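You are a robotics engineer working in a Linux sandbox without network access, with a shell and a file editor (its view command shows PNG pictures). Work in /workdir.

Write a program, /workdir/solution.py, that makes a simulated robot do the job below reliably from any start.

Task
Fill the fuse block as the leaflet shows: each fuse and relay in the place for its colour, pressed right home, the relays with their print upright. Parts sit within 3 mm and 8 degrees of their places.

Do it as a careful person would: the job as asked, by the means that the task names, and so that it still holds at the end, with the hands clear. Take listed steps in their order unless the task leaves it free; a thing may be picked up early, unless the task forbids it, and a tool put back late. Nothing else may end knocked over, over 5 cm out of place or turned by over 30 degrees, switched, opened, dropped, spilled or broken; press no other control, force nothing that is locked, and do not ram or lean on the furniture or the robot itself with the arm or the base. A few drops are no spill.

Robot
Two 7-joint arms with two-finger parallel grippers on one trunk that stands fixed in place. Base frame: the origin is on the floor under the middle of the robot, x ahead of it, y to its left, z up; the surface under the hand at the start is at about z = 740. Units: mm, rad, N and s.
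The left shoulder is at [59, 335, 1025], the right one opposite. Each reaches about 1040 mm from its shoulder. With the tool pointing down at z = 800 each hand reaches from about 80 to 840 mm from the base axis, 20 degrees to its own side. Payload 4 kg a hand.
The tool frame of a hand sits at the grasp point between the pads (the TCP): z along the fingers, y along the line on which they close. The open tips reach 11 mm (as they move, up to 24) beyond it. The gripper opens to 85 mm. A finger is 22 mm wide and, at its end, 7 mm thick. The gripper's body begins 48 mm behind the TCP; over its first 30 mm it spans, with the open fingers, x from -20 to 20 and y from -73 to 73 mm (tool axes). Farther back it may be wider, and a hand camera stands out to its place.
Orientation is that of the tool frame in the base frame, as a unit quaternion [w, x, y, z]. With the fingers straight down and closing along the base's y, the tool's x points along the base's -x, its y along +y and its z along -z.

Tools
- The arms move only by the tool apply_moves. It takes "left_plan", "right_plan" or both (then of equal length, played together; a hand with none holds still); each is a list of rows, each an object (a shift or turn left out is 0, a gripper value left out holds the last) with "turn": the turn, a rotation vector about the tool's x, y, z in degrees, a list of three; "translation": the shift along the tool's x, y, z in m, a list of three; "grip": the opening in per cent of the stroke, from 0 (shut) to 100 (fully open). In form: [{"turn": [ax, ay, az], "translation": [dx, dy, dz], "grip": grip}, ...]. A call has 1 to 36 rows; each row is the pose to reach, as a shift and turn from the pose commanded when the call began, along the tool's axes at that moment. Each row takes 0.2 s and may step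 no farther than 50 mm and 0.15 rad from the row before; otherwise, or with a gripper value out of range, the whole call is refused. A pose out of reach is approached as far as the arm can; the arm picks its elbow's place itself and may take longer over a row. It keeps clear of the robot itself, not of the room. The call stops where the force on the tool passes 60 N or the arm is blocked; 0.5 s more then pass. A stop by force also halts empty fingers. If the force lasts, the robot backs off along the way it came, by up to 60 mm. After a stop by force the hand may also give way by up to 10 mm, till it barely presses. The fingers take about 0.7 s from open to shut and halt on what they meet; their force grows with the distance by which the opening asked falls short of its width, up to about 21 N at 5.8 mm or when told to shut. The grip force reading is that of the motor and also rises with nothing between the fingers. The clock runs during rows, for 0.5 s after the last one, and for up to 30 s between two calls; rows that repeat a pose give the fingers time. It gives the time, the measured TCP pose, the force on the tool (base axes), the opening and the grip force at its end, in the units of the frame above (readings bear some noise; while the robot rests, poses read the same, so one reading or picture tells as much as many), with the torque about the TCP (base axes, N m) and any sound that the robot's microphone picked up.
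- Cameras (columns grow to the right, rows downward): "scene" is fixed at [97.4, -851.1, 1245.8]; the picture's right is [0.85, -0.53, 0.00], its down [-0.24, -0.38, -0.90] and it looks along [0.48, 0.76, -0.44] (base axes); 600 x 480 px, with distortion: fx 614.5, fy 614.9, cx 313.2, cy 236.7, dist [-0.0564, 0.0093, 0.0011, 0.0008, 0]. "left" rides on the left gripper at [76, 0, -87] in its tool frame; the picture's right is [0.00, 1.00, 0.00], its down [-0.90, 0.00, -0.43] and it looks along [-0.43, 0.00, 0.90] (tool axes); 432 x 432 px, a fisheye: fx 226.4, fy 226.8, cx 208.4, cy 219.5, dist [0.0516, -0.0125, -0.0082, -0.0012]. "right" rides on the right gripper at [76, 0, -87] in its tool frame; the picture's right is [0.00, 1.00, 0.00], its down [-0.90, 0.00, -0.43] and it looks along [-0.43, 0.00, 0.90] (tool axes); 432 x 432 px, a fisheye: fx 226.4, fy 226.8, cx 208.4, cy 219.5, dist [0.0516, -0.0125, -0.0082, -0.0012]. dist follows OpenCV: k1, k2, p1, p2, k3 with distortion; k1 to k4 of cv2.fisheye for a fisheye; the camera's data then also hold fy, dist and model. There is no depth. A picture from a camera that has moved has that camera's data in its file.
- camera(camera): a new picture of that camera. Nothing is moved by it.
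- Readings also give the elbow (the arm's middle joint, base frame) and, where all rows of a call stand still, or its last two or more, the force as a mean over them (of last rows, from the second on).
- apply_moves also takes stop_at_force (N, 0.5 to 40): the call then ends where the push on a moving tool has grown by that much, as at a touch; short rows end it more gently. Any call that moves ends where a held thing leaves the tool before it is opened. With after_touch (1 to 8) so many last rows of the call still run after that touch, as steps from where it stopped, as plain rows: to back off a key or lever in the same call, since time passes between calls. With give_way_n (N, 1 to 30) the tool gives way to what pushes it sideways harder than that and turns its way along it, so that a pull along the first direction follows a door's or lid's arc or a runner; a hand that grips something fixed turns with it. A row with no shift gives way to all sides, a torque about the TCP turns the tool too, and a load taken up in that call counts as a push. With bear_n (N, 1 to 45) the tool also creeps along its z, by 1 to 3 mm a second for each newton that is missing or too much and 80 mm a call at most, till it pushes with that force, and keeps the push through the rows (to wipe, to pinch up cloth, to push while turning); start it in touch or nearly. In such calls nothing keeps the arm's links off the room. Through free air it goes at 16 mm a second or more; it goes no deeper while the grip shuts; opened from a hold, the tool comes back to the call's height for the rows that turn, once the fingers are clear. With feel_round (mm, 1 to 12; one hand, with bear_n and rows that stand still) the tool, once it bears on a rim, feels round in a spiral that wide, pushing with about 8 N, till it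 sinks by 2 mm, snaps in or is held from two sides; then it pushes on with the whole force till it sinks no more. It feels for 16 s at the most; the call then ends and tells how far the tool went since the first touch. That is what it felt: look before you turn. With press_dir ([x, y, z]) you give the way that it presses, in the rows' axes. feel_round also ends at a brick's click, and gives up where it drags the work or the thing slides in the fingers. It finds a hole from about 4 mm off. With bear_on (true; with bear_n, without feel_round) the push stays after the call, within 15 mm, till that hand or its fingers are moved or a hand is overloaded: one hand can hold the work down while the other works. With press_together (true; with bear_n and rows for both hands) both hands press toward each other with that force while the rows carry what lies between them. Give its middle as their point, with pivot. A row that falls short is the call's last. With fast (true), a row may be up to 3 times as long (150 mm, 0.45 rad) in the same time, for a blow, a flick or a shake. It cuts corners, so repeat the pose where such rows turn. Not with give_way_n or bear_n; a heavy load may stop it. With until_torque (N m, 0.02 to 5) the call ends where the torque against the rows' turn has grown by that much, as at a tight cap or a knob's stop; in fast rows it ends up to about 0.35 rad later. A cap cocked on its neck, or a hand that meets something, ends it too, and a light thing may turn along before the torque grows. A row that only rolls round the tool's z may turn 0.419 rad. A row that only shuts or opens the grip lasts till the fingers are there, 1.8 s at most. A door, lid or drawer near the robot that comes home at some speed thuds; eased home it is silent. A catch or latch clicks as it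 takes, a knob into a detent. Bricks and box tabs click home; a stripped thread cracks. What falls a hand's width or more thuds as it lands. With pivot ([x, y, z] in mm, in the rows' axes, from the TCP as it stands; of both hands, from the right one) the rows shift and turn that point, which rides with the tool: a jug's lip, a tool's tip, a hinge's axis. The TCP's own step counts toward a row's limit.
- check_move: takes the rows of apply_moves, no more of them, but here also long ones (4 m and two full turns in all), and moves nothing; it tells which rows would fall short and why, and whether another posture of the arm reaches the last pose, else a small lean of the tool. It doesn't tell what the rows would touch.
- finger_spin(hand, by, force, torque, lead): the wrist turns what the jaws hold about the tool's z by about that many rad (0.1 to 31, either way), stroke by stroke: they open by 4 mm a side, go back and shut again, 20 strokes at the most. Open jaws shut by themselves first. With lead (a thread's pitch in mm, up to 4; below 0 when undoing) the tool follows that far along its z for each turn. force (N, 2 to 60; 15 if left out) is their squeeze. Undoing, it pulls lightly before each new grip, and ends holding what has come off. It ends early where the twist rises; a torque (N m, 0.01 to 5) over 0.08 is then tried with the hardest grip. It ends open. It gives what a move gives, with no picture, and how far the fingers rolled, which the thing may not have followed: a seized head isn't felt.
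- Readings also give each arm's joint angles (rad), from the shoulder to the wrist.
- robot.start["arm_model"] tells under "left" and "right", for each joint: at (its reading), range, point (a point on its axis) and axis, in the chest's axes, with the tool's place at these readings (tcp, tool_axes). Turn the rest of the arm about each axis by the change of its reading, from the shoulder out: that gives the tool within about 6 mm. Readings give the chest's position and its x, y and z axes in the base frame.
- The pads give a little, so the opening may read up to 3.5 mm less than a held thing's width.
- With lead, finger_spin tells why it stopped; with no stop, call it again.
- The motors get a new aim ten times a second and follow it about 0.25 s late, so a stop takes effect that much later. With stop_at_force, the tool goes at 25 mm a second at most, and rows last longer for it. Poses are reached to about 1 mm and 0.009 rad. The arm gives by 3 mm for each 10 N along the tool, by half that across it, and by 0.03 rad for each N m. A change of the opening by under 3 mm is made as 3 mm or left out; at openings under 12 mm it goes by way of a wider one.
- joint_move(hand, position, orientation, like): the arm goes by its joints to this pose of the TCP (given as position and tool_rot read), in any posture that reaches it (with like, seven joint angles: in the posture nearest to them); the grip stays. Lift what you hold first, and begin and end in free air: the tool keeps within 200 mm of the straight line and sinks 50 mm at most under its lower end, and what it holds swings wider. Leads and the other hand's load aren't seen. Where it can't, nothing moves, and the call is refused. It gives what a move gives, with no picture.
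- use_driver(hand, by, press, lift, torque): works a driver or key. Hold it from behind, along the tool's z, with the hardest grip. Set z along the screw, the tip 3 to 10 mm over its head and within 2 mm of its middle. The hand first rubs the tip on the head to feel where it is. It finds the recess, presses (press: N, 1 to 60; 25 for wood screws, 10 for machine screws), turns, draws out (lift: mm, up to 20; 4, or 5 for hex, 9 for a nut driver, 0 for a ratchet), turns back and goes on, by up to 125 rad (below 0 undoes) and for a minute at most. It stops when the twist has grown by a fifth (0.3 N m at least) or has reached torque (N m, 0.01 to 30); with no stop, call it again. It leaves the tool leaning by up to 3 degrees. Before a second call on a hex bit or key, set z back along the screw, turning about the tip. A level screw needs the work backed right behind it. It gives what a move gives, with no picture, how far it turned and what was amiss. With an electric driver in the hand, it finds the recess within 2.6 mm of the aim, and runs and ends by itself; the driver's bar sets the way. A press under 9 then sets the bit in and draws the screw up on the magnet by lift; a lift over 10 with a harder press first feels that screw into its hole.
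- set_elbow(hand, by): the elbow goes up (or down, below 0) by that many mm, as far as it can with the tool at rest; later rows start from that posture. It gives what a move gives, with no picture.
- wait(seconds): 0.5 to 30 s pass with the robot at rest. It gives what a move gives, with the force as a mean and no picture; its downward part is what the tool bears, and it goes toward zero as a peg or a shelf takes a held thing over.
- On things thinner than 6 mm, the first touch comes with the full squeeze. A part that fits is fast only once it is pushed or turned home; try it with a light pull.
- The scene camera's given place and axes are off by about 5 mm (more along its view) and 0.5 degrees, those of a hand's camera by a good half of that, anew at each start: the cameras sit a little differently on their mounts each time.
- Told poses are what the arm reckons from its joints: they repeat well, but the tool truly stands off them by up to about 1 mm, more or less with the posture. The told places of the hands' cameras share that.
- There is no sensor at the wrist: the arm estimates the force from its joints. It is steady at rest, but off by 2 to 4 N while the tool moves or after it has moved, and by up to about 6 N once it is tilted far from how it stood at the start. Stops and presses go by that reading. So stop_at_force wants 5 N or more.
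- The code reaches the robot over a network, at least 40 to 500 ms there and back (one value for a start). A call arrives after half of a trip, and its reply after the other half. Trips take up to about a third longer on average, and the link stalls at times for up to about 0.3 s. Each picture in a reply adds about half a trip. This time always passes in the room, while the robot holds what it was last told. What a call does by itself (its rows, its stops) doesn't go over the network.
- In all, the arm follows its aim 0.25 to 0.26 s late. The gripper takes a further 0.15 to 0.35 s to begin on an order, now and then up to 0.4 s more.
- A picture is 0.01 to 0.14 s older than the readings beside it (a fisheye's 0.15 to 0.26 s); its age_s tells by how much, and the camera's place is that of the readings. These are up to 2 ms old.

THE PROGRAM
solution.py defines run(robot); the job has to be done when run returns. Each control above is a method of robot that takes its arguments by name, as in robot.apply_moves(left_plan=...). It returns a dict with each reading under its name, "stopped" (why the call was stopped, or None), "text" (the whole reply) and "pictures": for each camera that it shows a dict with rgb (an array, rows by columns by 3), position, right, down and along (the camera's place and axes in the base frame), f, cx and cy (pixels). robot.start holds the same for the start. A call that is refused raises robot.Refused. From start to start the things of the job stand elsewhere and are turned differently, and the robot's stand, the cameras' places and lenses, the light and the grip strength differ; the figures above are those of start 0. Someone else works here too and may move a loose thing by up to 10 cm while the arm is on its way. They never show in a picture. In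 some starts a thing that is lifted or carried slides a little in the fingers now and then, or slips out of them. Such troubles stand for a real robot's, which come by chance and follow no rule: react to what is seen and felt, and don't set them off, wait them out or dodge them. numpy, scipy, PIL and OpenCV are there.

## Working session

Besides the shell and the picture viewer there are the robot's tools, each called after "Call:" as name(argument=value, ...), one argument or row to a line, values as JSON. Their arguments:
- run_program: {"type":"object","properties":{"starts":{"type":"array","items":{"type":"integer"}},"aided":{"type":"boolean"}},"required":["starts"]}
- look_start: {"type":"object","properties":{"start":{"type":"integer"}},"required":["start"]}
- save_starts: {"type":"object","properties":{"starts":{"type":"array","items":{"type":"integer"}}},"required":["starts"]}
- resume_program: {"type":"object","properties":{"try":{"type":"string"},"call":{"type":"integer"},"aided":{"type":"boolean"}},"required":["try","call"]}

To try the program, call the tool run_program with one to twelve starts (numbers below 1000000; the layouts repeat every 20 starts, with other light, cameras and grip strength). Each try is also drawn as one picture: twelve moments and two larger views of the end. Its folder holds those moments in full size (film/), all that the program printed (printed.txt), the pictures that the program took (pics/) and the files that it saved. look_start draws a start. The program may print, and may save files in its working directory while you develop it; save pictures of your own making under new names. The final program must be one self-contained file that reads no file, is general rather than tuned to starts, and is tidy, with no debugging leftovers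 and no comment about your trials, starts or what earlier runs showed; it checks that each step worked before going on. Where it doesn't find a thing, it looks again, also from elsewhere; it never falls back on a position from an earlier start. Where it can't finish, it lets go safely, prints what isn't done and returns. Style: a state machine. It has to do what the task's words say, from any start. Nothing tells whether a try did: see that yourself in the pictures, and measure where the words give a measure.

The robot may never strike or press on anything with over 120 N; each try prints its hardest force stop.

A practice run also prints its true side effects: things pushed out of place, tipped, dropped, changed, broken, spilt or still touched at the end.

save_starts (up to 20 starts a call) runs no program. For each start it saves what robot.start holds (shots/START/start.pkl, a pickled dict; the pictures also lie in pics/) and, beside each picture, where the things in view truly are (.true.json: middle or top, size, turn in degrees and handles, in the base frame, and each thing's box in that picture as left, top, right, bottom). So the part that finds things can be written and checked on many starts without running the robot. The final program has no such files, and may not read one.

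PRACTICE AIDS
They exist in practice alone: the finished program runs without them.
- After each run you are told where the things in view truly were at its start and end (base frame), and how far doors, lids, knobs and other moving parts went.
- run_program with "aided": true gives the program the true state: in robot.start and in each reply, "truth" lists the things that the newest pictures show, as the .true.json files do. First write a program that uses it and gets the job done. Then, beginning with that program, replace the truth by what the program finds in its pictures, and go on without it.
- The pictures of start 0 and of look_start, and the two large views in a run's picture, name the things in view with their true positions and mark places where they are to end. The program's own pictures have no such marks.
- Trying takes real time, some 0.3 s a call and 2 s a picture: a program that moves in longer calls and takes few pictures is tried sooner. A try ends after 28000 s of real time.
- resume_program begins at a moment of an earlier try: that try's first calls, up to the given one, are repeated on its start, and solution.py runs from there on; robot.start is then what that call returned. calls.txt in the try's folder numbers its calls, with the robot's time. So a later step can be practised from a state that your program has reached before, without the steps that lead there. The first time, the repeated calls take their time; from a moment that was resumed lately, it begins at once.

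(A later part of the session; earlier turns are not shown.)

```bash
cd /workdir; cat src/p3_vision.py
```

```text
# ------------------------------------------------------------------ colours and edges

FUSE_HUES = {"yellow": 50.0, "green": 135.0, "orange": 22.0, "red": 0.0, "blue": 220.0}
RELAY_COLOURS = ("grey", "white")
TABLE_COLOUR = np.float32([1.06, 1.0, 0.88])


def kind_of(colour):
    return "relay" if colour in RELAY_COLOURS else "fuse"


def ramp(values, start, end):
    """0 at start, 1 at end and beyond."""
    return np.clip((values - start) / (end - start), 0, 1)


def blurred(image, sigma):
    return cv2.GaussianBlur(image, (0, 0), sigma)


def tint_of(colours):
    """Red and blue against green, as logarithms."""
    logs = np.log(np.asarray(colours, np.float32) + 2)
    return logs[..., ::2] - logs[..., 1:2]


def table_tint(views, block):
    """The tint that the bare table has in these views, all of one camera."""
    points = plane_grid(block * Pose([0, 0, -BLOCK_HEIGHT]), (-210, -90), (-400, 400), 5.0)
    return np.median(np.vstack([tint_of(values[seen]) for values, seen in (view.sample(points) for view in views)]), 0)


def picked(image, columns, rows):
    """An image's values at a grid of pixel places."""
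    return cv2.remap(image, np.asarray(columns, np.float32), np.asarray(rows, np.float32), cv2.INTER_LINEAR)


class Sight:
    """What a view shows: how like each colour every pixel is, and which way its edges run.

    Its maps are kept as small whole numbers, since a survey holds dozens of sights.
    """

    def __init__(self, view, tint, block):
        self.view = view
        on_block = view.silhouette(block(surface_points(BLOCK_BOXES[0], 30.0)))
        image = view.rgb.astype(np.float32)
        balanced = self._balance(blurred(image, 0.6), tint, (view.clear > 0) & ~on_block)
        self.percent = {name: cv2.convertScaleAbs(values * view.clear, alpha=100)
                        for name, values in self._likeness(balanced, on_block).items()}
        sharp = 1000 * self._edges(image) * view.clear[..., None]
        self.edges_per_mille = [blurred(sharp, 0.7).astype(np.int16), blurred(2 * sharp, 1.8).astype(np.int16)]

    @staticmethod
    def _balance(image, tint, off_block):
        """The picture in the light that falls on the table nearby."""
        table = (np.linalg.norm(tint_of(image) - tint, axis=-1) < 0.07) & off_block
        usual = np.exp([tint[0], 0, tint[1]]) * (np.median(image[table, 1]) if table.sum() > 500 else 130.0)
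        weight = (table & (image[..., 1] > 0.5 * usual[1])).astype(np.float32)[..., None]
        small = blurred(cv2.resize(np.dstack([image * weight, weight]), None, fx=0.25, fy=0.25,
                                   interpolation=cv2.INTER_AREA), 5)
        light = (small[..., :3] + 0.02 * usual) / (small[..., 3:] + 0.02)
        return image / cv2.resize(light.astype(np.float32), image.shape[1::-1]) * TABLE_COLOUR

    @staticmethod
    def _likeness(balanced, on_block):
        hue, saturation, value = cv2.split(cv2.cvtColor(balanced, cv2.COLOR_RGB2HSV))
        lit = ramp(value, 0.12, 0.25)

        def near(wanted, spread):
            return ramp(np.abs(wrap(hue - wanted)), 1.6 * spread, spread)

        # Glare makes colours pale but bright, and overexposure turns yellow greenish.
        vivid = saturation * np.maximum(value, 1)
        like = {name: near(FUSE_HUES[name], spread) * ramp(vivid, least, least + 0.15) * lit
                for name, spread, least in (("green", 25, 0.2), ("red", 8, 0.25), ("blue", 20, 0.2))}
        like["yellow"] = ramp(hue, 37, 42) * ramp(hue, 78, 70) * ramp(vivid, 0.33, 0.48) * lit
        like["orange"] = near(FUSE_HUES["orange"], 8) * ramp(saturation + 0.3 * value, 0.8, 0.95) * ramp(value, 0.3, 0.5)
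        like["wood"] = near(27, 9) * ramp(saturation, 0.2, 0.3) * (1 - like["orange"])
        like["metal"] = ramp(saturation, 0.14, 0.08)
        like["grey"] = (ramp(saturation, 0.13, 0.07) * ramp(value, 1.3, 1.1)
                        * ramp(value - np.float32(0.3) * on_block, 0.25, 0.45))
        like["white"] = ramp(saturation, 0.17, 0.11) * ramp(value, 1.05, 1.2)
        like["bright"] = balanced.mean(-1)
        return like

    @staticmethod
    def _edges(image):
        """Edge strength against its surroundings, as a vector at twice the gradient's angle."""
        bright = image.mean(-1, keepdims=True)
        channels = blurred(2.5 * image - 1.5 * bright, 0.6) / (blurred(bright, 3)[..., None] + 15)
        dx, dy = (cv2.Scharr(channels, cv2.CV_32F, *order) / 32 for order in ((1, 0), (0, 1)))
        energy = (dx * dx + dy * dy).mean(-1)
        doubled = np.dstack([(dx * dx - dy * dy).mean(-1), 2 * (dx * dy).mean(-1)])
        return doubled / np.sqrt((energy + 1e-8) * (blurred(energy, 2.5) + 0.015 ** 2))[..., None]

    def like(self, colour, columns, rows):
        return picked(self.percent[colour], columns, rows) / np.float32(100)

    def around(self, colour, point):
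        """How like the colour the picture is in a ring just outside a part at this point."""
        radius = 26 * self.view.focal[0] / np.linalg.norm(point - self.view.camera.pos)
        ring = self.view.project(point) + radius * np.array([level(turn)[:2] for turn in range(0, 360, 15)])
        return float(self.like(colour, *ring.T).mean())

    def shows(self, point, slant=1.0):
        """Whether the point is in plain sight, at no more than this slant from below the camera."""
        way = point - self.view.camera.pos
        return math.hypot(*way[:2]) < -slant * way[2] and bool(self.view.sample(point[None, None])[1][0, 0])


# ------------------------------------------------------------------ models

class Model:
    """A thing made of boxes and flat metal pins. The first box is its body, which is coloured and hides what is behind."""

    def __init__(self, boxes, spacing=3.0, pins=()):
        self.boxes = [np.array(box, float) for box in (*boxes, *pins)]
        self.body = self.boxes[0]
        self.pin_box = np.array([np.min(pins, (0, 2)), np.max(pins, (0, 2))]).T if pins else None
        self.outline = np.vstack([corners(box) for box in self.boxes])
        samples = []
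        for box in self.boxes:
            for axis in np.flatnonzero(box[:, 1] > box[:, 0]):
                count = math.ceil(np.ptp(box[axis]) / spacing)
                marks = [sorted(set(ends)) for ends in box]
                marks[axis] = np.linspace(*box[axis], 2 * count + 1)[1::2]
                samples += [(*point, *np.eye(3)[axis] * np.ptp(box[axis]) / count) for point in itertools.product(*marks)]
        samples = np.unique(np.round(samples, 2), axis=0).astype(np.float32)
        self.points, along = samples[:, :3], samples[:, 3:]
        self.inside = corners([low + (high - low) * np.array([0.12, 0.5, 0.88]) for low, high in self.body])
        self.metal = np.array([np.mean(pin, 1) + (0, 0, shift) for pin in pins for shift in (-1, 3)]).reshape(-1, 3)
        self.samples = [np.float32([*points.T, np.ones(len(points))])
                        for points in (self.points, self.points + along / 4, self.inside, self.metal)]

    def hidden(self, points, eyes):
        """For each eye and point (in the model's frame), whether the body stands between them."""
        enter, leave = np.float32(0), np.float32(np.inf)
        for eye, point, ends in zip(np.float32(eyes.T), np.float32(points.T), np.float32(self.body + (0.3, -0.3))):
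            way = eye[:, None] - point + 1e-6
            low, high = (ends[0] - point) / way, (ends[1] - point) / way
            enter, leave = np.maximum(enter, np.minimum(low, high)), np.minimum(leave, np.maximum(low, high))
        return enter < leave

    def evidence(self, colour, sights, places, rots, coarse=False):
        """For many poses at once: the length of edge found, the length in sight, and how well the colours fit."""
        found, shown, paint, metal = np.zeros((4, len(places)))
        for sight in sights:
            view = sight.view
            carries = np.dstack([view.camera.rot.T @ rots, view.camera.local(places)]).astype(np.float32)
            starts, ends, inside, pins = (view.through_lens(*carries.transpose(1, 0, 2) @ points) for points in self.samples)
            eyes = np.einsum("nji,nj->ni", rots, view.camera.pos - places)
            du, dv = ends[0] - starts[0], ends[1] - starts[1]
            squared = du * du + dv * dv + 1e-6
            edges = picked(sight.edges_per_mille[coarse], *starts)
            weight = np.sqrt(squared) * (picked(view.clear, *starts) & ~self.hidden(self.points, eyes))
            millimetres = 4 * np.linalg.norm(eyes, axis=1) / view.focal[0]
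            match = (edges[..., 0] * (dv * dv - du * du) - edges[..., 1] * (2 * du * dv)) / squared
            found += millimetres * (weight * match).sum(1) / 1000
            shown += millimetres * weight.sum(1)
            paint += sight.like(colour, *inside).mean(1)
            if len(self.metal):
                metal += ((sight.like("metal", *pins) - 0.4) * ~self.hidden(self.metal, eyes)).mean(1)
        return np.array([found, shown, paint, metal]) / len(sights)

    def score(self, colour, sights, places, rots, coarse=False):
        found, shown, paint, metal = self.evidence(colour, sights, places, rots, coarse)
        return (found - 0.25 * shown) / (2 * np.ptp(self.body, 1).sum()) + paint + 0.15 * metal


def plates(middles, z_range):
    """Flat pins, each given as its middle's x and y and its sizes along them."""
    return [((x - size_x / 2, x + size_x / 2), (y - size_y / 2, y + size_y / 2), z_range)
            for x, y, size_x, size_y in middles]


# A part's frame lies in the middle of its body, with z toward the pins. In its socket x points to the far row.
PARTS = {"fuse": Model([((-14.5, 14.5), (-4, 4), (-10.8, 10.8))],
                       pins=plates([(-8.1, 0, 8, 0), (8.1, 0, 8, 0)], (10.8, 23.6))),
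         "relay": Model([((-14, 14), (-14, 14), (-12.6, 12.6))],
                        pins=plates([(0, -8.4, 6.3, 0), (0, 8.4, 6.3, 0), (-8.4, 0, 6.3, 0), (8.4, 0, 0, 6.3)], (12.6, 24.4)))}
STANDS = [Model([((-length, length), (-26, 26), (0, 21))]
                + [((-length, length), (y, y), (21, 21)) for y in rails], spacing=6.0)
          for length, rails in ((92, (-13, -3.3, 3.3, 13)), (62, (-12.5, 12.5)))]


def climb(score, pose, steps, rounds=14):
    """The best pose near this one and its score, by trying ever finer shifts and turns.

    Each of the steps is a shift (mm) and a turn (degrees) in the base frame, about the pose's own place.
    """
    random = np.random.default_rng(0)
    steps = np.asarray(steps, float)
    tries, size, best = 12 * len(steps), 1.0, -math.inf
    for _ in range(rounds):
        amounts = random.normal(size=(tries, len(steps))) * (random.random((tries, len(steps))) < 0.6)
        amounts[0] = 0
        moves = size * amounts @ steps
        places = pose.pos + moves[:, :3]
        rots = Rotation.from_rotvec(moves[:, 3:], degrees=True).as_matrix() @ pose.rot
        scores = score(places, rots)
        top = int(np.argmax(scores))
        pose, best = Pose(places[top], rots[top]), scores[top]
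        size *= 0.6 if top == 0 else 0.9
    return pose, float(best)


SLIDING = np.diag([1.5, 1.5, 0, 0, 0, 4.0])[[0, 1, 5]]
FREE = np.diag([1.0, 1.0, 1.5, 5.0, 5.0, 3.0])


def nearest_sights(sights, point, count=6):
    """The sights that show this point best."""
    showing = [sight for sight in sights if sight.shows(point, 1.1)]
    return sorted(showing, key=lambda sight: np.linalg.norm(sight.view.camera.pos - point))[:count]


def likeness_from_above(sights, points, colours):
    """Mean likeness to each colour on a level grid, over the sights that look steeply onto it."""
    total = np.zeros((*points.shape[:2], len(colours)), np.float32)
    weights = np.full(points.shape[:2], 0.3, np.float32)
    for sight in sights:
        camera = sight.view.camera.pos
        radius = camera[2] - points[0, 0, 2]
        weight = ramp(np.hypot(*(points - camera)[..., :2].transpose(2, 0, 1)), 1.1 * radius, 0.7 * radius)
        if not weight.any():
            continue
        window = ndimage.find_objects((weight > 0).astype(int))[0]
        pixels = cv2.split(np.float32(sight.view.project(points[window])))
        weight = weight[window] * picked(sight.view.clear, *pixels)
        weights[window] += weight
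        total[window] += weight[..., None] * np.dstack([sight.like(name, *pixels) for name in colours])
    return total / weights[..., None]


def find_stands(sights, area):
    """Model and pose of each wooden stand in an area, a level grid on the table at a 2 mm step."""
    wood = likeness_from_above(sights, area + (0, 0, 14), ["wood"])[..., 0] - 0.35
    guesses = []
    for model, yaw in itertools.product(STANDS, range(0, 180, 6)):
        local = np.abs(Pose(rot=about("z", yaw)).local(plane_grid(Pose(), (-112, 112), (-112, 112), 2.0)))
        outside = (local[..., :2] - model.body[:2, 1]).max(-1)
        kernel = np.select([outside < 0, outside < 12], [1 / (outside < 0).sum(), -0.4 / (outside < 0).sum()])
        fit = cv2.filter2D(wood, -1, kernel.astype(np.float32), borderType=cv2.BORDER_REPLICATE)
        for cell in np.argwhere((fit > 0.25) & (fit == cv2.dilate(fit, np.ones((25, 25))))):
            guesses.append((fit[tuple(cell)] * model.body[0, 1] ** 0.3, model, Pose(area[tuple(cell)], about("z", yaw))))
    stands = []
    for _, model, pose in sorted(guesses, key=lambda guess: -guess[0]):
        if any(box_distance(other.local(pose(model.inside * (0.6, 0, 1))), taken.body).min() < 5 for taken, other in stands):
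            continue
        seeing = nearest_sights(sights, pose.pos, 8)
        if seeing:
            stands.append(fit_stand(model, pose, seeing))
    return stands


def fit_stand(model, pose, sights):
    """Model and pose of the stand that lies about here; its edges tell which of the two kinds it is."""
    def settled(model, pose, size):
        return climb(lambda places, rots: model.score("wood", sights, places, rots, size > 1), pose,
                     SLIDING * (1, 1, 1, 1, 1, 0.3) * size, 8)[0]

    pose = settled(model, pose, 1.5)
    places = pose(np.outer(np.arange(-40, 41, 2), (1, 0, 0)))
    found, shown = np.array([each.evidence("wood", sights, places, np.tile(pose.rot, (len(places), 1, 1)))[:2]
                             for each in STANDS]).transpose(1, 0, 2)
    kind, index = np.unravel_index(np.argmax(found - 0.25 * shown), found.shape)
    return STANDS[kind], settled(STANDS[kind], Pose(places[index], pose.rot), 0.5)


# ------------------------------------------------------------------ loose parts

PINS_DOWN = np.diag([1.0, -1.0, -1.0])
PINS_AHEAD = np.array([[0.0, 0, 1], [1, 0, 0], [0, 1, 0]])
# The ways in which a part can rest: its orientation, the turn after which it looks the same, and its least height.
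# A fuse stays upright only in a stand or a socket.
ATTITUDES = {"fuse": [(about("y", 3) @ PINS_AHEAD, 360, 4.3), (PINS_DOWN, 180, 31.6),
                      (PINS_AHEAD @ about("z", 90), 360, 14.5)],
             "relay": [(PINS_AHEAD, 360, 14.0), (PINS_DOWN, 90, 24.4), (np.eye(3), 90, 12.6)]}
LEAST_SCORE = {"fuse": 0.65, "relay": 0.85}
SURE_SCORE = 1.15


class Part:
    """A loose fuse or relay, as last seen."""

    def __init__(self, colour, pose, score=0.0):
        self.colour, self.kind, self.pose, self.score = colour, kind_of(colour), pose, score
        self.model = PARTS[self.kind]
        self.size = np.ptp(self.model.body, 1)

    def __str__(self):
        return f"{self.colour} {self.kind}"

    @property
    def pins(self):
        return self.pose.rot[:, 2]


def fit_part(colour, sights, place, table, spread=6.0):
    """The part of this colour that lies about here, in whatever attitude."""
    kind = kind_of(colour)
    model, guesses = PARTS[kind], []
    shifts = np.linspace(-spread, spread, 2 * round(spread / 3) + 1)
    for attitude, period, least in ATTITUDES[kind]:
        heights = table + least + np.arange(0, 50, 4.5)
        near = (heights > place[2] - 8 - model.body[1, 1]) & (heights < place[2] + 9)
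        heights = heights[near][:4] if near.any() else heights[:1]
        for sector in range(0, period, 90):
            poses = corners([place[0] + shifts, place[1] + shifts, heights, range(sector, sector + 90, 15)])
            rots = Rotation.from_euler("z", poses[:, 3:], degrees=True).as_matrix() @ attitude
            scores = model.score(colour, sights[:4], poses[:, :3], rots, coarse=True)
            top = np.argmax(scores)
            guesses.append((scores[top], Pose(poses[top, :3], rots[top])))
    guesses = sorted(guesses, key=lambda guess: -guess[0])[:5]
    return max((refine_part(Part(colour, pose), sights, table) for _, pose in guesses), key=lambda part: part.score)


def at_rest(part):
    """The orientation nearest to a part's own in which it can rest, and its middle's height over what it rests on."""
    attitude, _, least = max(ATTITUDES[part.kind], key=lambda way: np.abs(way[0][2]) @ np.abs(part.pose.rot[2]))
    up = np.abs(attitude[2]) * np.sign(part.pose.rot[2] + 1e-9)
    if part.kind == "fuse" and abs(up[1]) > 0.9:
        up[2] = attitude[2, 2]
    return turned_onto(part.pose.rot @ up, UP) @ part.pose.rot, part.model.body[2, 1] if up[2] > 0.9 else least


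def refine_part(part, sights, table):
    """The same part, fitted closely. It may lean or lie raised only where the pictures clearly say so."""
    def score(places, rots, coarse=False):
        sunk = table - places[:, 2] - (rots[:, 2] @ part.model.outline.T).min(1)
        return part.model.score(part.colour, sights, places, rots, coarse) - 0.05 * (sunk - 0.5).clip(0)

    pose, _ = climb(lambda places, rots: score(places, rots, True), part.pose, FREE * 1.3, 5)
    leaning, best = climb(score, pose, FREE * 0.7, 9)
    rot, least = at_rest(Part(part.colour, leaning))
    pose, level_best = climb(score, Pose(leaning.pos, rot), FREE[[0, 1, 2, 5]] * 0.6, 6)
    if level_best < best - 0.2 and turn_between(pose, leaning) > 5:
        pose, level_best = leaning, best
    if leaning.pos[2] < table + least + 8:
        ray = leaning.pos - np.mean([sight.view.camera.pos for sight in sights], 0)
        lowered = Pose(leaning.pos + ray * (table + least - leaning.pos[2]) / ray[2], rot)
        lying, lying_best = climb(score, lowered, SLIDING * 0.5, 6)
        if lying_best > level_best - 0.25:
            pose = lying
    return Part(part.colour, pose, best - 0.8 * np.mean([sight.around(part.colour, pose.pos) for sight in sights]))


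def confirm_part(part, sights, table):
    """The part as these sights show it, at or close to its known place; None if it isn't there."""
    same, anew = refine_part(part, sights, table), fit_part(part.colour, sights, part.pose.pos, table, 9)
    seen = anew if anew.score > same.score + 0.12 else same
    return seen if seen.score > np.clip(0.6 * part.score, LEAST_SCORE[part.kind], SURE_SCORE) else None


def fit_held(part, tool, held, sights):
    """A held part's pose in the tool's frame. It stays as reckoned unless it has clearly slid or turned between the pads."""
    reckoned = tool * held

    def score(places, rots, coarse=False):
        slid = np.linalg.norm(places - reckoned.pos, axis=1)
        return part.model.score(part.colour, sights, places, rots, coarse) - 0.01 * slid

    x, y, z = tool.rot.T
    steps = np.array([[*x, 0, 0, 0], [*z, 0, 0, 0], [0, 0, 0, *3 * y], [*0.3 * y, 0, 0, 0]])
    _, unmoved = climb(score, reckoned, 0.4 * steps, 4)
    pose, _ = climb(lambda places, rots: score(places, rots, True), reckoned, 2.5 * steps, 8)
    pose, best = climb(score, pose, 0.7 * steps, 10)
    if best < unmoved + 0.15:
        return held
    moved = tool.inverse() * pose
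    return Pose(moved.pos * (1, 0, 1), moved.rot)


def find_roll(part, pose, sights, doubt):
    """By how much a relay's pose must be turned about its pins for them to match the sights.

    The pose as given is put at a disadvantage by the doubt.
    """
    scores = [climb(lambda places, rots: part.model.score(part.colour, sights, places, rots),
                    pose * Pose(rot=about("z", roll)), np.eye(6)[:3], 6)[1] for roll in range(0, 360, 90)]
    note("rolls", np.round(np.array(scores) * 100))
    return 90 * int(np.argmax(np.subtract(scores, (doubt, 0, 0, 0))))


def is_seated(part, sight, block, socket):
    """Whether the sight shows the part's body in its place, and not the empty socket."""
    body = Model([part.model.body])
    _, score = climb(lambda places, rots: body.score(part.colour, [sight], places, rots), part.pose, np.eye(6)[:2], 6)
    note("seated", socket, round(score, 2))
    return score > 0.75 and not sight_sockets(sight.view, block, [socket], 4)


def relay_colour(part, sights):
    """Grey or white, by how bright the relay's upper face is against the table."""
    face = plane_grid(Pose(part.pose.pos + UP * 13), (-8, 8), (-8, 8), 4.0)
    values = [np.median(sight.like("bright", *sight.view.project(face).T)) for sight in sights]
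    return "white" if np.median(values) > 1.24 else "grey"


def find_parts(sights, area, wanted_area, counts, table, doubted):
    """What looks like loose parts in an area, with the colours to be counted. At doubted places it scores less."""
    found = []
    for colour, place, _ in sorted(colour_spots(sights, area, wanted_area, list(counts)), key=lambda spot: -spot[2]):
        seeing = nearest_sights(sights, place)
        sure = [part for part in found if part.score > SURE_SCORE]
        if (len(seeing) >= 2 and sum(part.colour == colour for part in sure) < counts[colour]
                and all(box_distance(part.pose.local(place), part.model.body) > 3 for part in sure)):
            part = fit_part(colour, seeing, place, table)
            part.score -= 0.3 * sum(math.dist(part.pose.pos[:2], other[:2]) < 15 for other in doubted)
            if part.kind == "relay" and all(each in counts for each in RELAY_COLOURS):
                part.colour = relay_colour(part, seeing)
            found.append(part)
    return found


def best_parts(candidates, counts):
    """The most convincing of these parts: one at each place, and of each colour no more than its count."""
    parts = []
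    for part in sorted(candidates, key=lambda part: -part.score):
        if (part.score > LEAST_SCORE[part.kind]
                and sum(other.colour == part.colour for other in parts) < counts[part.colour]
                and all(np.linalg.norm(other.pose.pos - part.pose.pos) > 9 for other in parts)):
            parts.append(part)
    return parts


def colour_spots(sights, area, wanted_area, colours):
    """Places in space over an area (a level grid on the table, at a 2 mm step) that look like each colour."""
    best, best_height = np.zeros((2, *area.shape[:2], len(colours)), np.float32)
    for height in range(4, 62, 7):
        layer = likeness_from_above(sights, area + UP * height, colours)
        layer = (blurred(layer, 3.5) - blurred(layer, 14)).reshape(best.shape) * wanted_area[..., None]
        best_height[layer > best] = height
        best = np.maximum(best, layer)
    spots = []
    for colour, like, heights in zip(colours, cv2.split(best), cv2.split(best_height)):
        cells = np.argwhere((like > 0.17) & (like == cv2.dilate(like, np.ones((15, 15)))))
        for cell in sorted(map(tuple, cells), key=lambda cell: -like[cell])[:6]:
            spots.append((colour, area[cell] + UP * heights[cell], like[cell]))
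    return spots
```

```bash
cd /workdir; cat src/p1_base.py
```

```text
"""Fill a fuse block as its leaflet shows, with two arms and their hand cameras.

Lengths are in mm, forces in N, angles in degrees (joint angles in rad).
"""
import collections
import functools
import itertools
import math
from typing import NamedTuple

import cv2
import numpy as np
from scipy import ndimage
from scipy.optimize import least_squares, linear_sum_assignment, minimize
from scipy.spatial.transform import Rotation

HANDS = ("left", "right")
OTHER = {"left": "right", "right": "left"}
SIDE = {"left": 1, "right": -1}
UP = np.array([0.0, 0.0, 1.0])
NOMINAL_TABLE = 740.0


class Trouble(Exception):
    """A step did not work out as planned."""


class Refusal(Trouble):
    """The robot would not make a move."""


# ------------------------------------------------------------------ geometry

def about(axis, degrees):
    """Rotation matrix about the x, y or z axis."""
    c, s = math.cos(math.radians(degrees)), math.sin(math.radians(degrees))
    i, j = {"x": (1, 2), "y": (2, 0), "z": (0, 1)}[axis]
    rot = np.eye(3)
    rot[i, i], rot[i, j], rot[j, i], rot[j, j] = c, -s, s, c
    return rot


def from_rotvec(vector):
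    return cv2.Rodrigues(np.asarray(vector, float))[0]


def to_rotvec(rot):
    return Rotation.from_matrix(rot).as_rotvec()


def turned_onto(vector, goal):
    """The least rotation that turns a vector into the goal's direction."""
    return Rotation.align_vectors(goal, vector)[0].as_matrix()


def heading(vector):
    return math.degrees(math.atan2(vector[1], vector[0]))


def wrap(degrees, period=360.0):
    return (degrees + period / 2) % period - period / 2


def level(degrees):
    """Level unit vector with this heading."""
    return about("z", degrees)[:, 0]


def downward(camera_heading):
    """Tool orientation with the fingers down and the camera standing out toward this heading."""
    return about("z", camera_heading) @ np.diag([1.0, -1.0, -1.0])


class Pose:
    """A place and an orientation; pose * other chains them, pose(points) carries points along."""

    def __init__(self, pos=(0, 0, 0), rot=None):
        self.pos = np.array(pos, float)
        self.rot = np.eye(3) if rot is None else np.array(rot, float)

    def __call__(self, points):
        return np.asarray(points, float) @ self.rot.T + self.pos

    def __mul__(self, other):
        return Pose(self(other.pos), self.rot @ other.rot)

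    def inverse(self):
        return Pose(-self.rot.T @ self.pos, self.rot.T)

    def local(self, points):
        return (np.asarray(points, float) - self.pos) @ self.rot

    def shifted(self, shift):
        return Pose(self.pos + shift, self.rot)

    def at_height(self, z):
        return Pose([self.pos[0], self.pos[1], z], self.rot)

    def nudged(self, step):
        """Moved along and turned about its own axes by six numbers (mm, degrees)."""
        return self * Pose(step[:3], from_rotvec(np.radians(step[3:])))


def turn_between(pose, other):
    return math.degrees(np.linalg.norm(to_rotvec(pose.rot.T @ other.rot)))


def corners(box):
    """The eight corners of a box given as ((x0, x1), (y0, y1), (z0, z1)); with more values, all their combinations."""
    return np.array(list(itertools.product(*box)), float)


def box_distance(points, box):
    """Distance of points from a box, below zero inside it."""
    box = np.asarray(box, float)
    beyond = np.abs(points - box.mean(1)) - np.ptp(box, 1) / 2
    return np.linalg.norm(beyond.clip(0), axis=-1) + beyond.max(-1).clip(None, 0)


def surface_points(box, spacing):
    points = corners([np.linspace(low, high, math.ceil((high - low) / spacing) + 1) for low, high in box])
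    return points[box_distance(points, box) > -0.01]


# ------------------------------------------------------------------ gripper

STROKE = 85.0
HAND_BOXES = [((-20, 20), (-45, 45), (-78, -48)), ((-45, 45), (-30, 30), (-330, -78)),
              ((-30, 30), (-45, 45), (-330, -78)), ((45, 108), (-28, 28), (-128, -62))]


def tip_reach(opening):
    """How far the fingertips reach beyond the TCP at this opening."""
    return math.sqrt(57.2 ** 2 - (opening / 2 - 5.3) ** 2) - 33.3


def finger_boxes(opening):
    """Pads, their backs and the links of both fingers, in the tool frame."""
    half, tip = opening / 2, tip_reach(opening)
    one = [((-11, 11), (half, half + 7.5), (tip - 38, tip)),
           ((-8, 8), (half, half + 14), (tip - 38, tip - 5)),
           ((-19, 19), (half - 1, half + 18), (tip - 50, tip - 38)),
           ((-14, 14), (half, half + 34), (tip - 56, tip - 38))]
    return one + [(x, (-y[1], -y[0]), z) for x, y, z in one]


@functools.cache
def hand_points(opening):
    """Points on the hand's surface in the tool frame, closest together on the fingertips."""
    boxes = finger_boxes(opening) + HAND_BOXES
    fine, coarse = (np.vstack([surface_points(box, spacing) for box in some])
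                    for some, spacing in ((boxes[:8], 4.0), (boxes, 20.0)))
    return np.vstack([fine[fine[:, 2] > tip_reach(opening) - 9.5], coarse])


# ------------------------------------------------------------------ pictures

class View:
    """A hand camera's picture, with the tool's pose and the camera's place on the tool."""

    def __init__(self, picture, arm):
        self.rgb = np.ascontiguousarray(picture["rgb"])
        self.focal = float(picture["f"]), float(picture.get("fy", picture["f"]))
        self.centre = float(picture["cx"]), float(picture["cy"])
        self.dist = [float(term) for term in picture["dist"]]
        axes = np.array([picture["right"], picture["down"], picture["along"]], float).T
        self.told = Pose(picture["position"], Rotation.from_matrix(axes).as_matrix())
        self.hand, self.tool, self.opening = arm.hand, arm.pose, arm.opening
        self.correct(arm.mount_error)

    def correct(self, mount_error):
        """Take the camera's mounting error into account and mark what the gripper hides."""
        self.camera = self.told.nudged(mount_error)
        v, u = np.indices(self.rgb.shape[:2])
        self.clear = (np.hypot(u - self.centre[0], v - self.centre[1]) < 1.11 * self.focal[0]).astype(np.uint8)
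        half, tip = self.opening / 2, tip_reach(self.opening)
        body = [((-20, 20), (-40, 40), (-75, -47))]
        for side in (-1, 1):
            body += [((-20, 20), sorted((side * near, side * far)), (-75, tip - depth))
                     for near, far, depth in ((half - 3, half + 40, 50), (min(half, 25) - 3, 75, 62))]
        self.cover(self.tool, finger_boxes(self.opening) + body)

    def silhouette(self, points):
        """Mask of the pixels within the outline of these points."""
        mask = np.zeros_like(self.clear)
        cv2.fillConvexPoly(mask, cv2.convexHull(np.round(self.project(points)).astype(np.int32)), 1)
        return cv2.dilate(mask, np.ones((5, 5), np.uint8)) > 0

    def cover(self, pose, boxes):
        """Mark what these boxes hide."""
        for box in boxes:
            self.clear[self.silhouette(pose(corners([(low, (low + high) / 2, high) for low, high in box])))] = 0

    def through_lens(self, x, y, z):
        """Pixel columns and rows of points given in the camera's frame."""
        radius = np.sqrt(x * x + y * y) + 1e-9
        angle = np.minimum(np.arctan2(radius, z), 1.6)
        squared, (k1, k2, k3, k4) = angle * angle, self.dist
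        scale = angle * (1 + squared * (k1 + squared * (k2 + squared * (k3 + squared * k4)))) / radius
        return x * scale * self.focal[0] + self.centre[0], y * scale * self.focal[1] + self.centre[1]

    def project(self, points, camera=None):
        """Pixel places of points given in the base frame."""
        return np.stack(self.through_lens(*np.moveaxis((camera or self.camera).local(points), -1, 0)), -1)

    def sample(self, points):
        """The colours at a grid of points, and whether the gripper leaves each in sight."""
        places = self.project(points).astype(np.float32)
        return cv2.remap(self.rgb, places, None, cv2.INTER_LINEAR), cv2.remap(self.clear, places, None, cv2.INTER_NEAREST) > 0


def plane_grid(pose, x_range, y_range, step):
    """Points of a pose's xy plane; rows run along its x, columns along its y."""
    x = np.arange(x_range[0], x_range[1] + step / 2, step)
    y = np.arange(y_range[0], y_range[1] + step / 2, step)
    return pose.pos + x[:, None, None] * pose.rot[:, 0] + y[None, :, None] * pose.rot[:, 1]


# ------------------------------------------------------------------ arms

LEAST_STRETCH = 256.0
EASY_STRETCH = 700.0
FULL_STRETCH = 724.0
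FARTHEST_ACROSS = 190.0
TALLEST_THING = 59.0


class Chain:
    """An arm's kinematics, used to choose postures with the elbow up and in line with the hand."""

    def __init__(self, model, chest):
        self.at = np.array(model["at"])
        self.limit = np.array(model["range"])
        self.points = chest(model["point"])
        self.axes = np.array(model["axis"]) @ chest.rot.T
        self.tool = chest * Pose(model["tcp"], Rotation.from_matrix(np.array(model["tool_axes"]).T).as_matrix())
        self.shoulder = self.points[1]
        self.wrist_length = np.linalg.norm(self.tool.pos - self.points[5])

    def forward(self, angles):
        """The tool's pose at these joint angles, and its Jacobian (mm and rad for each rad)."""
        carry, points, axes = Pose(), [], []
        for point, axis, turn in zip(self.points, self.axes, angles - self.at):
            points.append(carry(point))
            axes.append(carry.rot @ axis)
            rot = from_rotvec(axis * turn)
            carry = carry * Pose(point - rot @ point, rot)
        tool = carry * self.tool
        return tool, np.vstack([np.cross(axes, tool.pos - np.array(points)).T, np.array(axes).T])

    def wrist(self, pose):
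        """The way from the shoulder to the wrist with the tool at this pose."""
        return pose.pos - pose.rot[:, 2] * self.wrist_length - self.shoulder

    def stretch(self, pose):
        return np.linalg.norm(self.wrist(pose))

    def spans(self, pose):
        """Whether the pose is neither too near for the elbow nor too far."""
        return LEAST_STRETCH < self.stretch(pose) < FULL_STRETCH

    def within_reach(self, pose):
        """This pose, shifted level toward or away from the shoulder as far as is needed to reach it."""
        way = level(heading(self.wrist(pose))) * (1 if self.stretch(pose) < EASY_STRETCH else -1)
        return next(filter(self.spans, (pose.shifted(way * far) for far in range(0, 400, 5))), pose)

    def posture(self, pose, now):
        """Joint angles that reach the pose, clear of the joints' ends and near to now; None if none do."""
        swing = math.radians(heading(self.wrist(pose))) * np.sign(self.axes[0][2])
        margin = np.array([0.3, 0.3, 0.3, 0.1, 0.3, 0.2, 0.3])
        low, high = self.limit[:, 0] + margin, self.limit[:, 1] - margin
        weight = np.array([1, 1, 1, 300, 300, 300.0])
        best, best_cost = None, math.inf
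        for forearm, roll in itertools.product((0.0, -1.3, 1.3), (-2.0, 0.0, 2.0)):
            angles = np.array([swing, 0.7, 0.0, 1.5, forearm, 1.0, roll])
            for _ in range(25):
                tool, jacobian = self.forward(angles)
                miss = np.r_[pose.pos - tool.pos, to_rotvec(pose.rot @ tool.rot.T)] * weight
                excess = np.clip(angles, low, high) - angles
                rows = np.vstack([jacobian * weight[:, None], np.diag(60.0 * (excess != 0)),
                                  5 * np.eye(7)[2], 2 * np.eye(7)])
                step = np.linalg.lstsq(rows, np.r_[miss, 60 * excess, -5 * angles[2], np.zeros(7)], rcond=None)[0]
                angles = angles + step / max(1.0, np.abs(step).max() / 0.6)
                if np.abs(step).max() < 0.003:
                    break
            if np.linalg.norm(miss) < 4 and np.abs(excess).max() < 0.1 and angles[5] > 0:
                cost = 4 * abs(angles[2]) + abs(angles[4]) + 0.15 * np.abs(angles - now).sum()
                if cost < best_cost:
                    best, best_cost = angles, cost
            if best_cost < 1.2:
                break
        return best


class Arm:
    """One arm with its gripper and camera. It keeps track of the commanded pose, which rows start from."""

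    def __init__(self, robot, hand, readings):
        self.robot, self.hand, self.readings = robot, hand, readings
        chest = Pose(readings["chest position"], np.array(readings["chest axes"]).T)
        self.chain = Chain(readings["arm_model"][hand], chest)
        self.mount_error = np.zeros(6)
        self.table, self.front, self.middle = NOMINAL_TABLE, math.inf, 0.0
        self.aim = self.pose
        self.load = None

    @property
    def pose(self):
        w, x, y, z = self.readings[self.hand + "_tool_rot"]
        return Pose(self.readings[self.hand + "_position"], Rotation.from_quat([x, y, z, w]).as_matrix())

    @property
    def opening(self):
        return self.readings[self.hand + "_opening"]

    @property
    def squeeze(self):
        return self.readings[self.hand + "_finger_force"]

    @property
    def angles(self):
        return np.array(self.readings[self.hand + "_joint angles"])

    def reaches(self, pose):
        """Whether the pose and the air over it are in reach, and not so far across that the other arm is in the way."""
        return (self.chain.spans(pose) and self.chain.spans(pose.shifted(UP * 45))
                and (self.middle - pose.pos[1]) * SIDE[self.hand] < FARTHEST_ACROSS)

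    def _call(self, control, goal, **arguments):
        """Use a control of the robot that is to bring the tool to the goal, and return its reply."""
        try:
            reply = control(**arguments)
        except self.robot.Refused as refusal:
            raise Refusal(f"a move of the {self.hand} arm was refused: {refusal}") from refusal
        self.readings.update(reply)
        stopped = reply["stopped"] or ""
        if not stopped:
            self.aim = goal
        elif "measured" in stopped or turn_between(self.pose, goal) > 2:
            self.aim = self.pose
        else:
            self.aim = Pose(self.pose.pos, goal.rot)
        if "left the tool" in stopped:
            raise Trouble("the part has slipped out of the fingers")
        return reply

    def _unhindered(self, reply):
        if reply["stopped"]:
            raise Trouble(f"the {self.hand} arm was stopped: {reply['stopped']}")

    def _play(self, poses, opening=None, **options):
        """Send these poses as one call's rows and return the reply."""
        rows = []
        for pose in poses:
            step = self.aim.inverse() * pose
            rows.append({"translation": (step.pos / 1000).tolist(), "turn": np.degrees(to_rotvec(step.rot)).tolist()})
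            if opening is not None:
                rows[-1]["grip"] = float(np.clip(100 * opening / STROKE, 0, 100))
        return self._call(self.robot.apply_moves, poses[-1], **{self.hand + "_plan": rows}, **options)

    @staticmethod
    def _line(start, goal, step):
        turn = to_rotvec(start.rot.T @ goal.rot)
        count = math.ceil(max(np.linalg.norm(goal.pos - start.pos) / step, np.linalg.norm(turn) / 0.12) - 0.01)
        return [Pose(start.pos + (goal.pos - start.pos) * k / count, start.rot @ from_rotvec(turn * k / count))
                for k in range(1, count + 1)]

    def move(self, *goals, opening=None, step=40.0):
        """Go through free air, straight from goal to goal, and come to rest."""
        for _ in range(2):
            poses = [pose for start, goal in zip((self.aim, *goals), goals) for pose in self._line(start, goal, step)]
            poses.append(goals[-1])
            for first in range(0, len(poses), 36):
                self._unhindered(self._play(poses[first:first + 36], opening))
            miss = np.linalg.norm(self.pose.pos - goals[-1].pos)
            if miss > 2:
                self.aim = self.pose
            if miss < 4:
                return
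            goals = goals[-1:]
        raise Trouble(f"the {self.hand} arm fell short of its goal")

    def rise(self, by):
        self.move(self.aim.shifted(UP * by), step=25)

    def touch(self, goal, force=8.0):
        """Go straight toward the goal till the force has grown by so much; tell whether it did."""
        poses = self._line(self.aim, goal, 4.0)
        return any(self._play(poses[first:first + 36], stop_at_force=force)["stopped"]
                   for first in range(0, len(poses), 36))

    def bear(self, force, toward=None, **options):
        """Push along the fingers with this force, standing still or sliding slowly toward a pose; return the reply."""
        poses = self._line(self.aim, toward, 3.0) if toward else []
        return self._play(poses + ([toward] * 2 if toward else [self.aim] * 7), bear_n=force, **options)

    def grip(self, opening):
        """Drive the fingers to this opening and return the one that they reach."""
        self._play([self.aim], opening)
        return self.opening

    def posture(self, goal, near=None):
        like = self.chain.posture(goal, self.angles if near is None else near)
        if like is None:
            raise Trouble(f"the {self.hand} arm has no posture for {np.round(goal.pos)}")
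        return like

    def headroom(self, pose):
        """How far over the tallest things on the table the hand and its load are, with the tool at this pose."""
        points = [hand_points(0), hand_points(round(self.opening))] + ([] if self.load is None else [self.load])
        return pose(np.vstack(points))[:, 2].min() - self.table - TALLEST_THING

    def raised(self, pose):
        """This pose, raised into free air. A load is carried low, so that it can't fall far."""
        wanted = 37 if self.load is None else 14
        return self.chain.within_reach(pose.shifted(UP * max(0, wanted - self.headroom(pose))))

    def go(self, goal, opening=None):
        """Go to a pose by way of the free air over the things on the table and in front of the leaflet.

        A shift is made in straight lines; a turn or a change of posture is made by the joints.
        """
        def way_out(pose):
            return [self.raised(pose), self.raised(pose.shifted([min(0, self.front - pose.pos[0]), 0, 0]))]

        leaving, coming = way_out(self.aim), way_out(goal)[::-1]
        if turn_between(self.aim, goal) > 20 or np.abs(self.posture(goal) - self.angles)[[2, 4, 6]].max() > 1.3:
            if np.linalg.norm(leaving[-1].pos - self.aim.pos) > 3:
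                self.move(*leaving)
            self.travel(coming[0])
            leaving = []
        elif np.linalg.norm(goal.pos - self.aim.pos) < 20:
            leaving = coming = []
        if np.linalg.norm(self.aim.pos - goal.pos) > 0.5 or (opening is not None and abs(opening - self.opening) > 3):
            self.move(*leaving, *coming, goal, opening=opening)

    def travel(self, goal, near=None, splits=3):
        """Go by the joints to a pose in free air; in shorter legs where the tool would sag or swing wide."""
        like = self.posture(goal, near)
        way = [self.chain.forward(angles)[0] for angles in np.linspace(self.angles, like, 13)]
        places = np.array([pose.pos for pose in way])
        swing = places - np.linspace(places[0], places[-1], len(way))
        direct = (min(self.headroom(pose) for pose in way) > (15 if self.load is None else 6)
                  and swing[:, 2].min() > -30 and np.linalg.norm(swing, axis=1).max() < 110
                  and places[:, 0].max() < max(self.front, *places[[0, -1], 0]) + 15)
        if direct or not splits:
            x, y, z, w = Rotation.from_matrix(goal.rot).as_quat().tolist()
            try:
                self._unhindered(self._call(self.robot.joint_move, goal, hand=self.hand, position=goal.pos.tolist(),
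                                            orientation=[w, x, y, z], like=like.tolist()))
                return
            except Refusal:
                if not splits:
                    raise
        halfway = Pose((places[0] + places[-1]) / 2 - UP * swing[:, 2].min() / 4, way[6].rot)
        self.travel(self.raised(halfway), (self.angles + like) / 2, splits - 1)
        self.travel(goal, like, splits - 1)

    def look(self):
        return View(self.robot.camera(camera=self.hand)["pictures"][self.hand], self)
```

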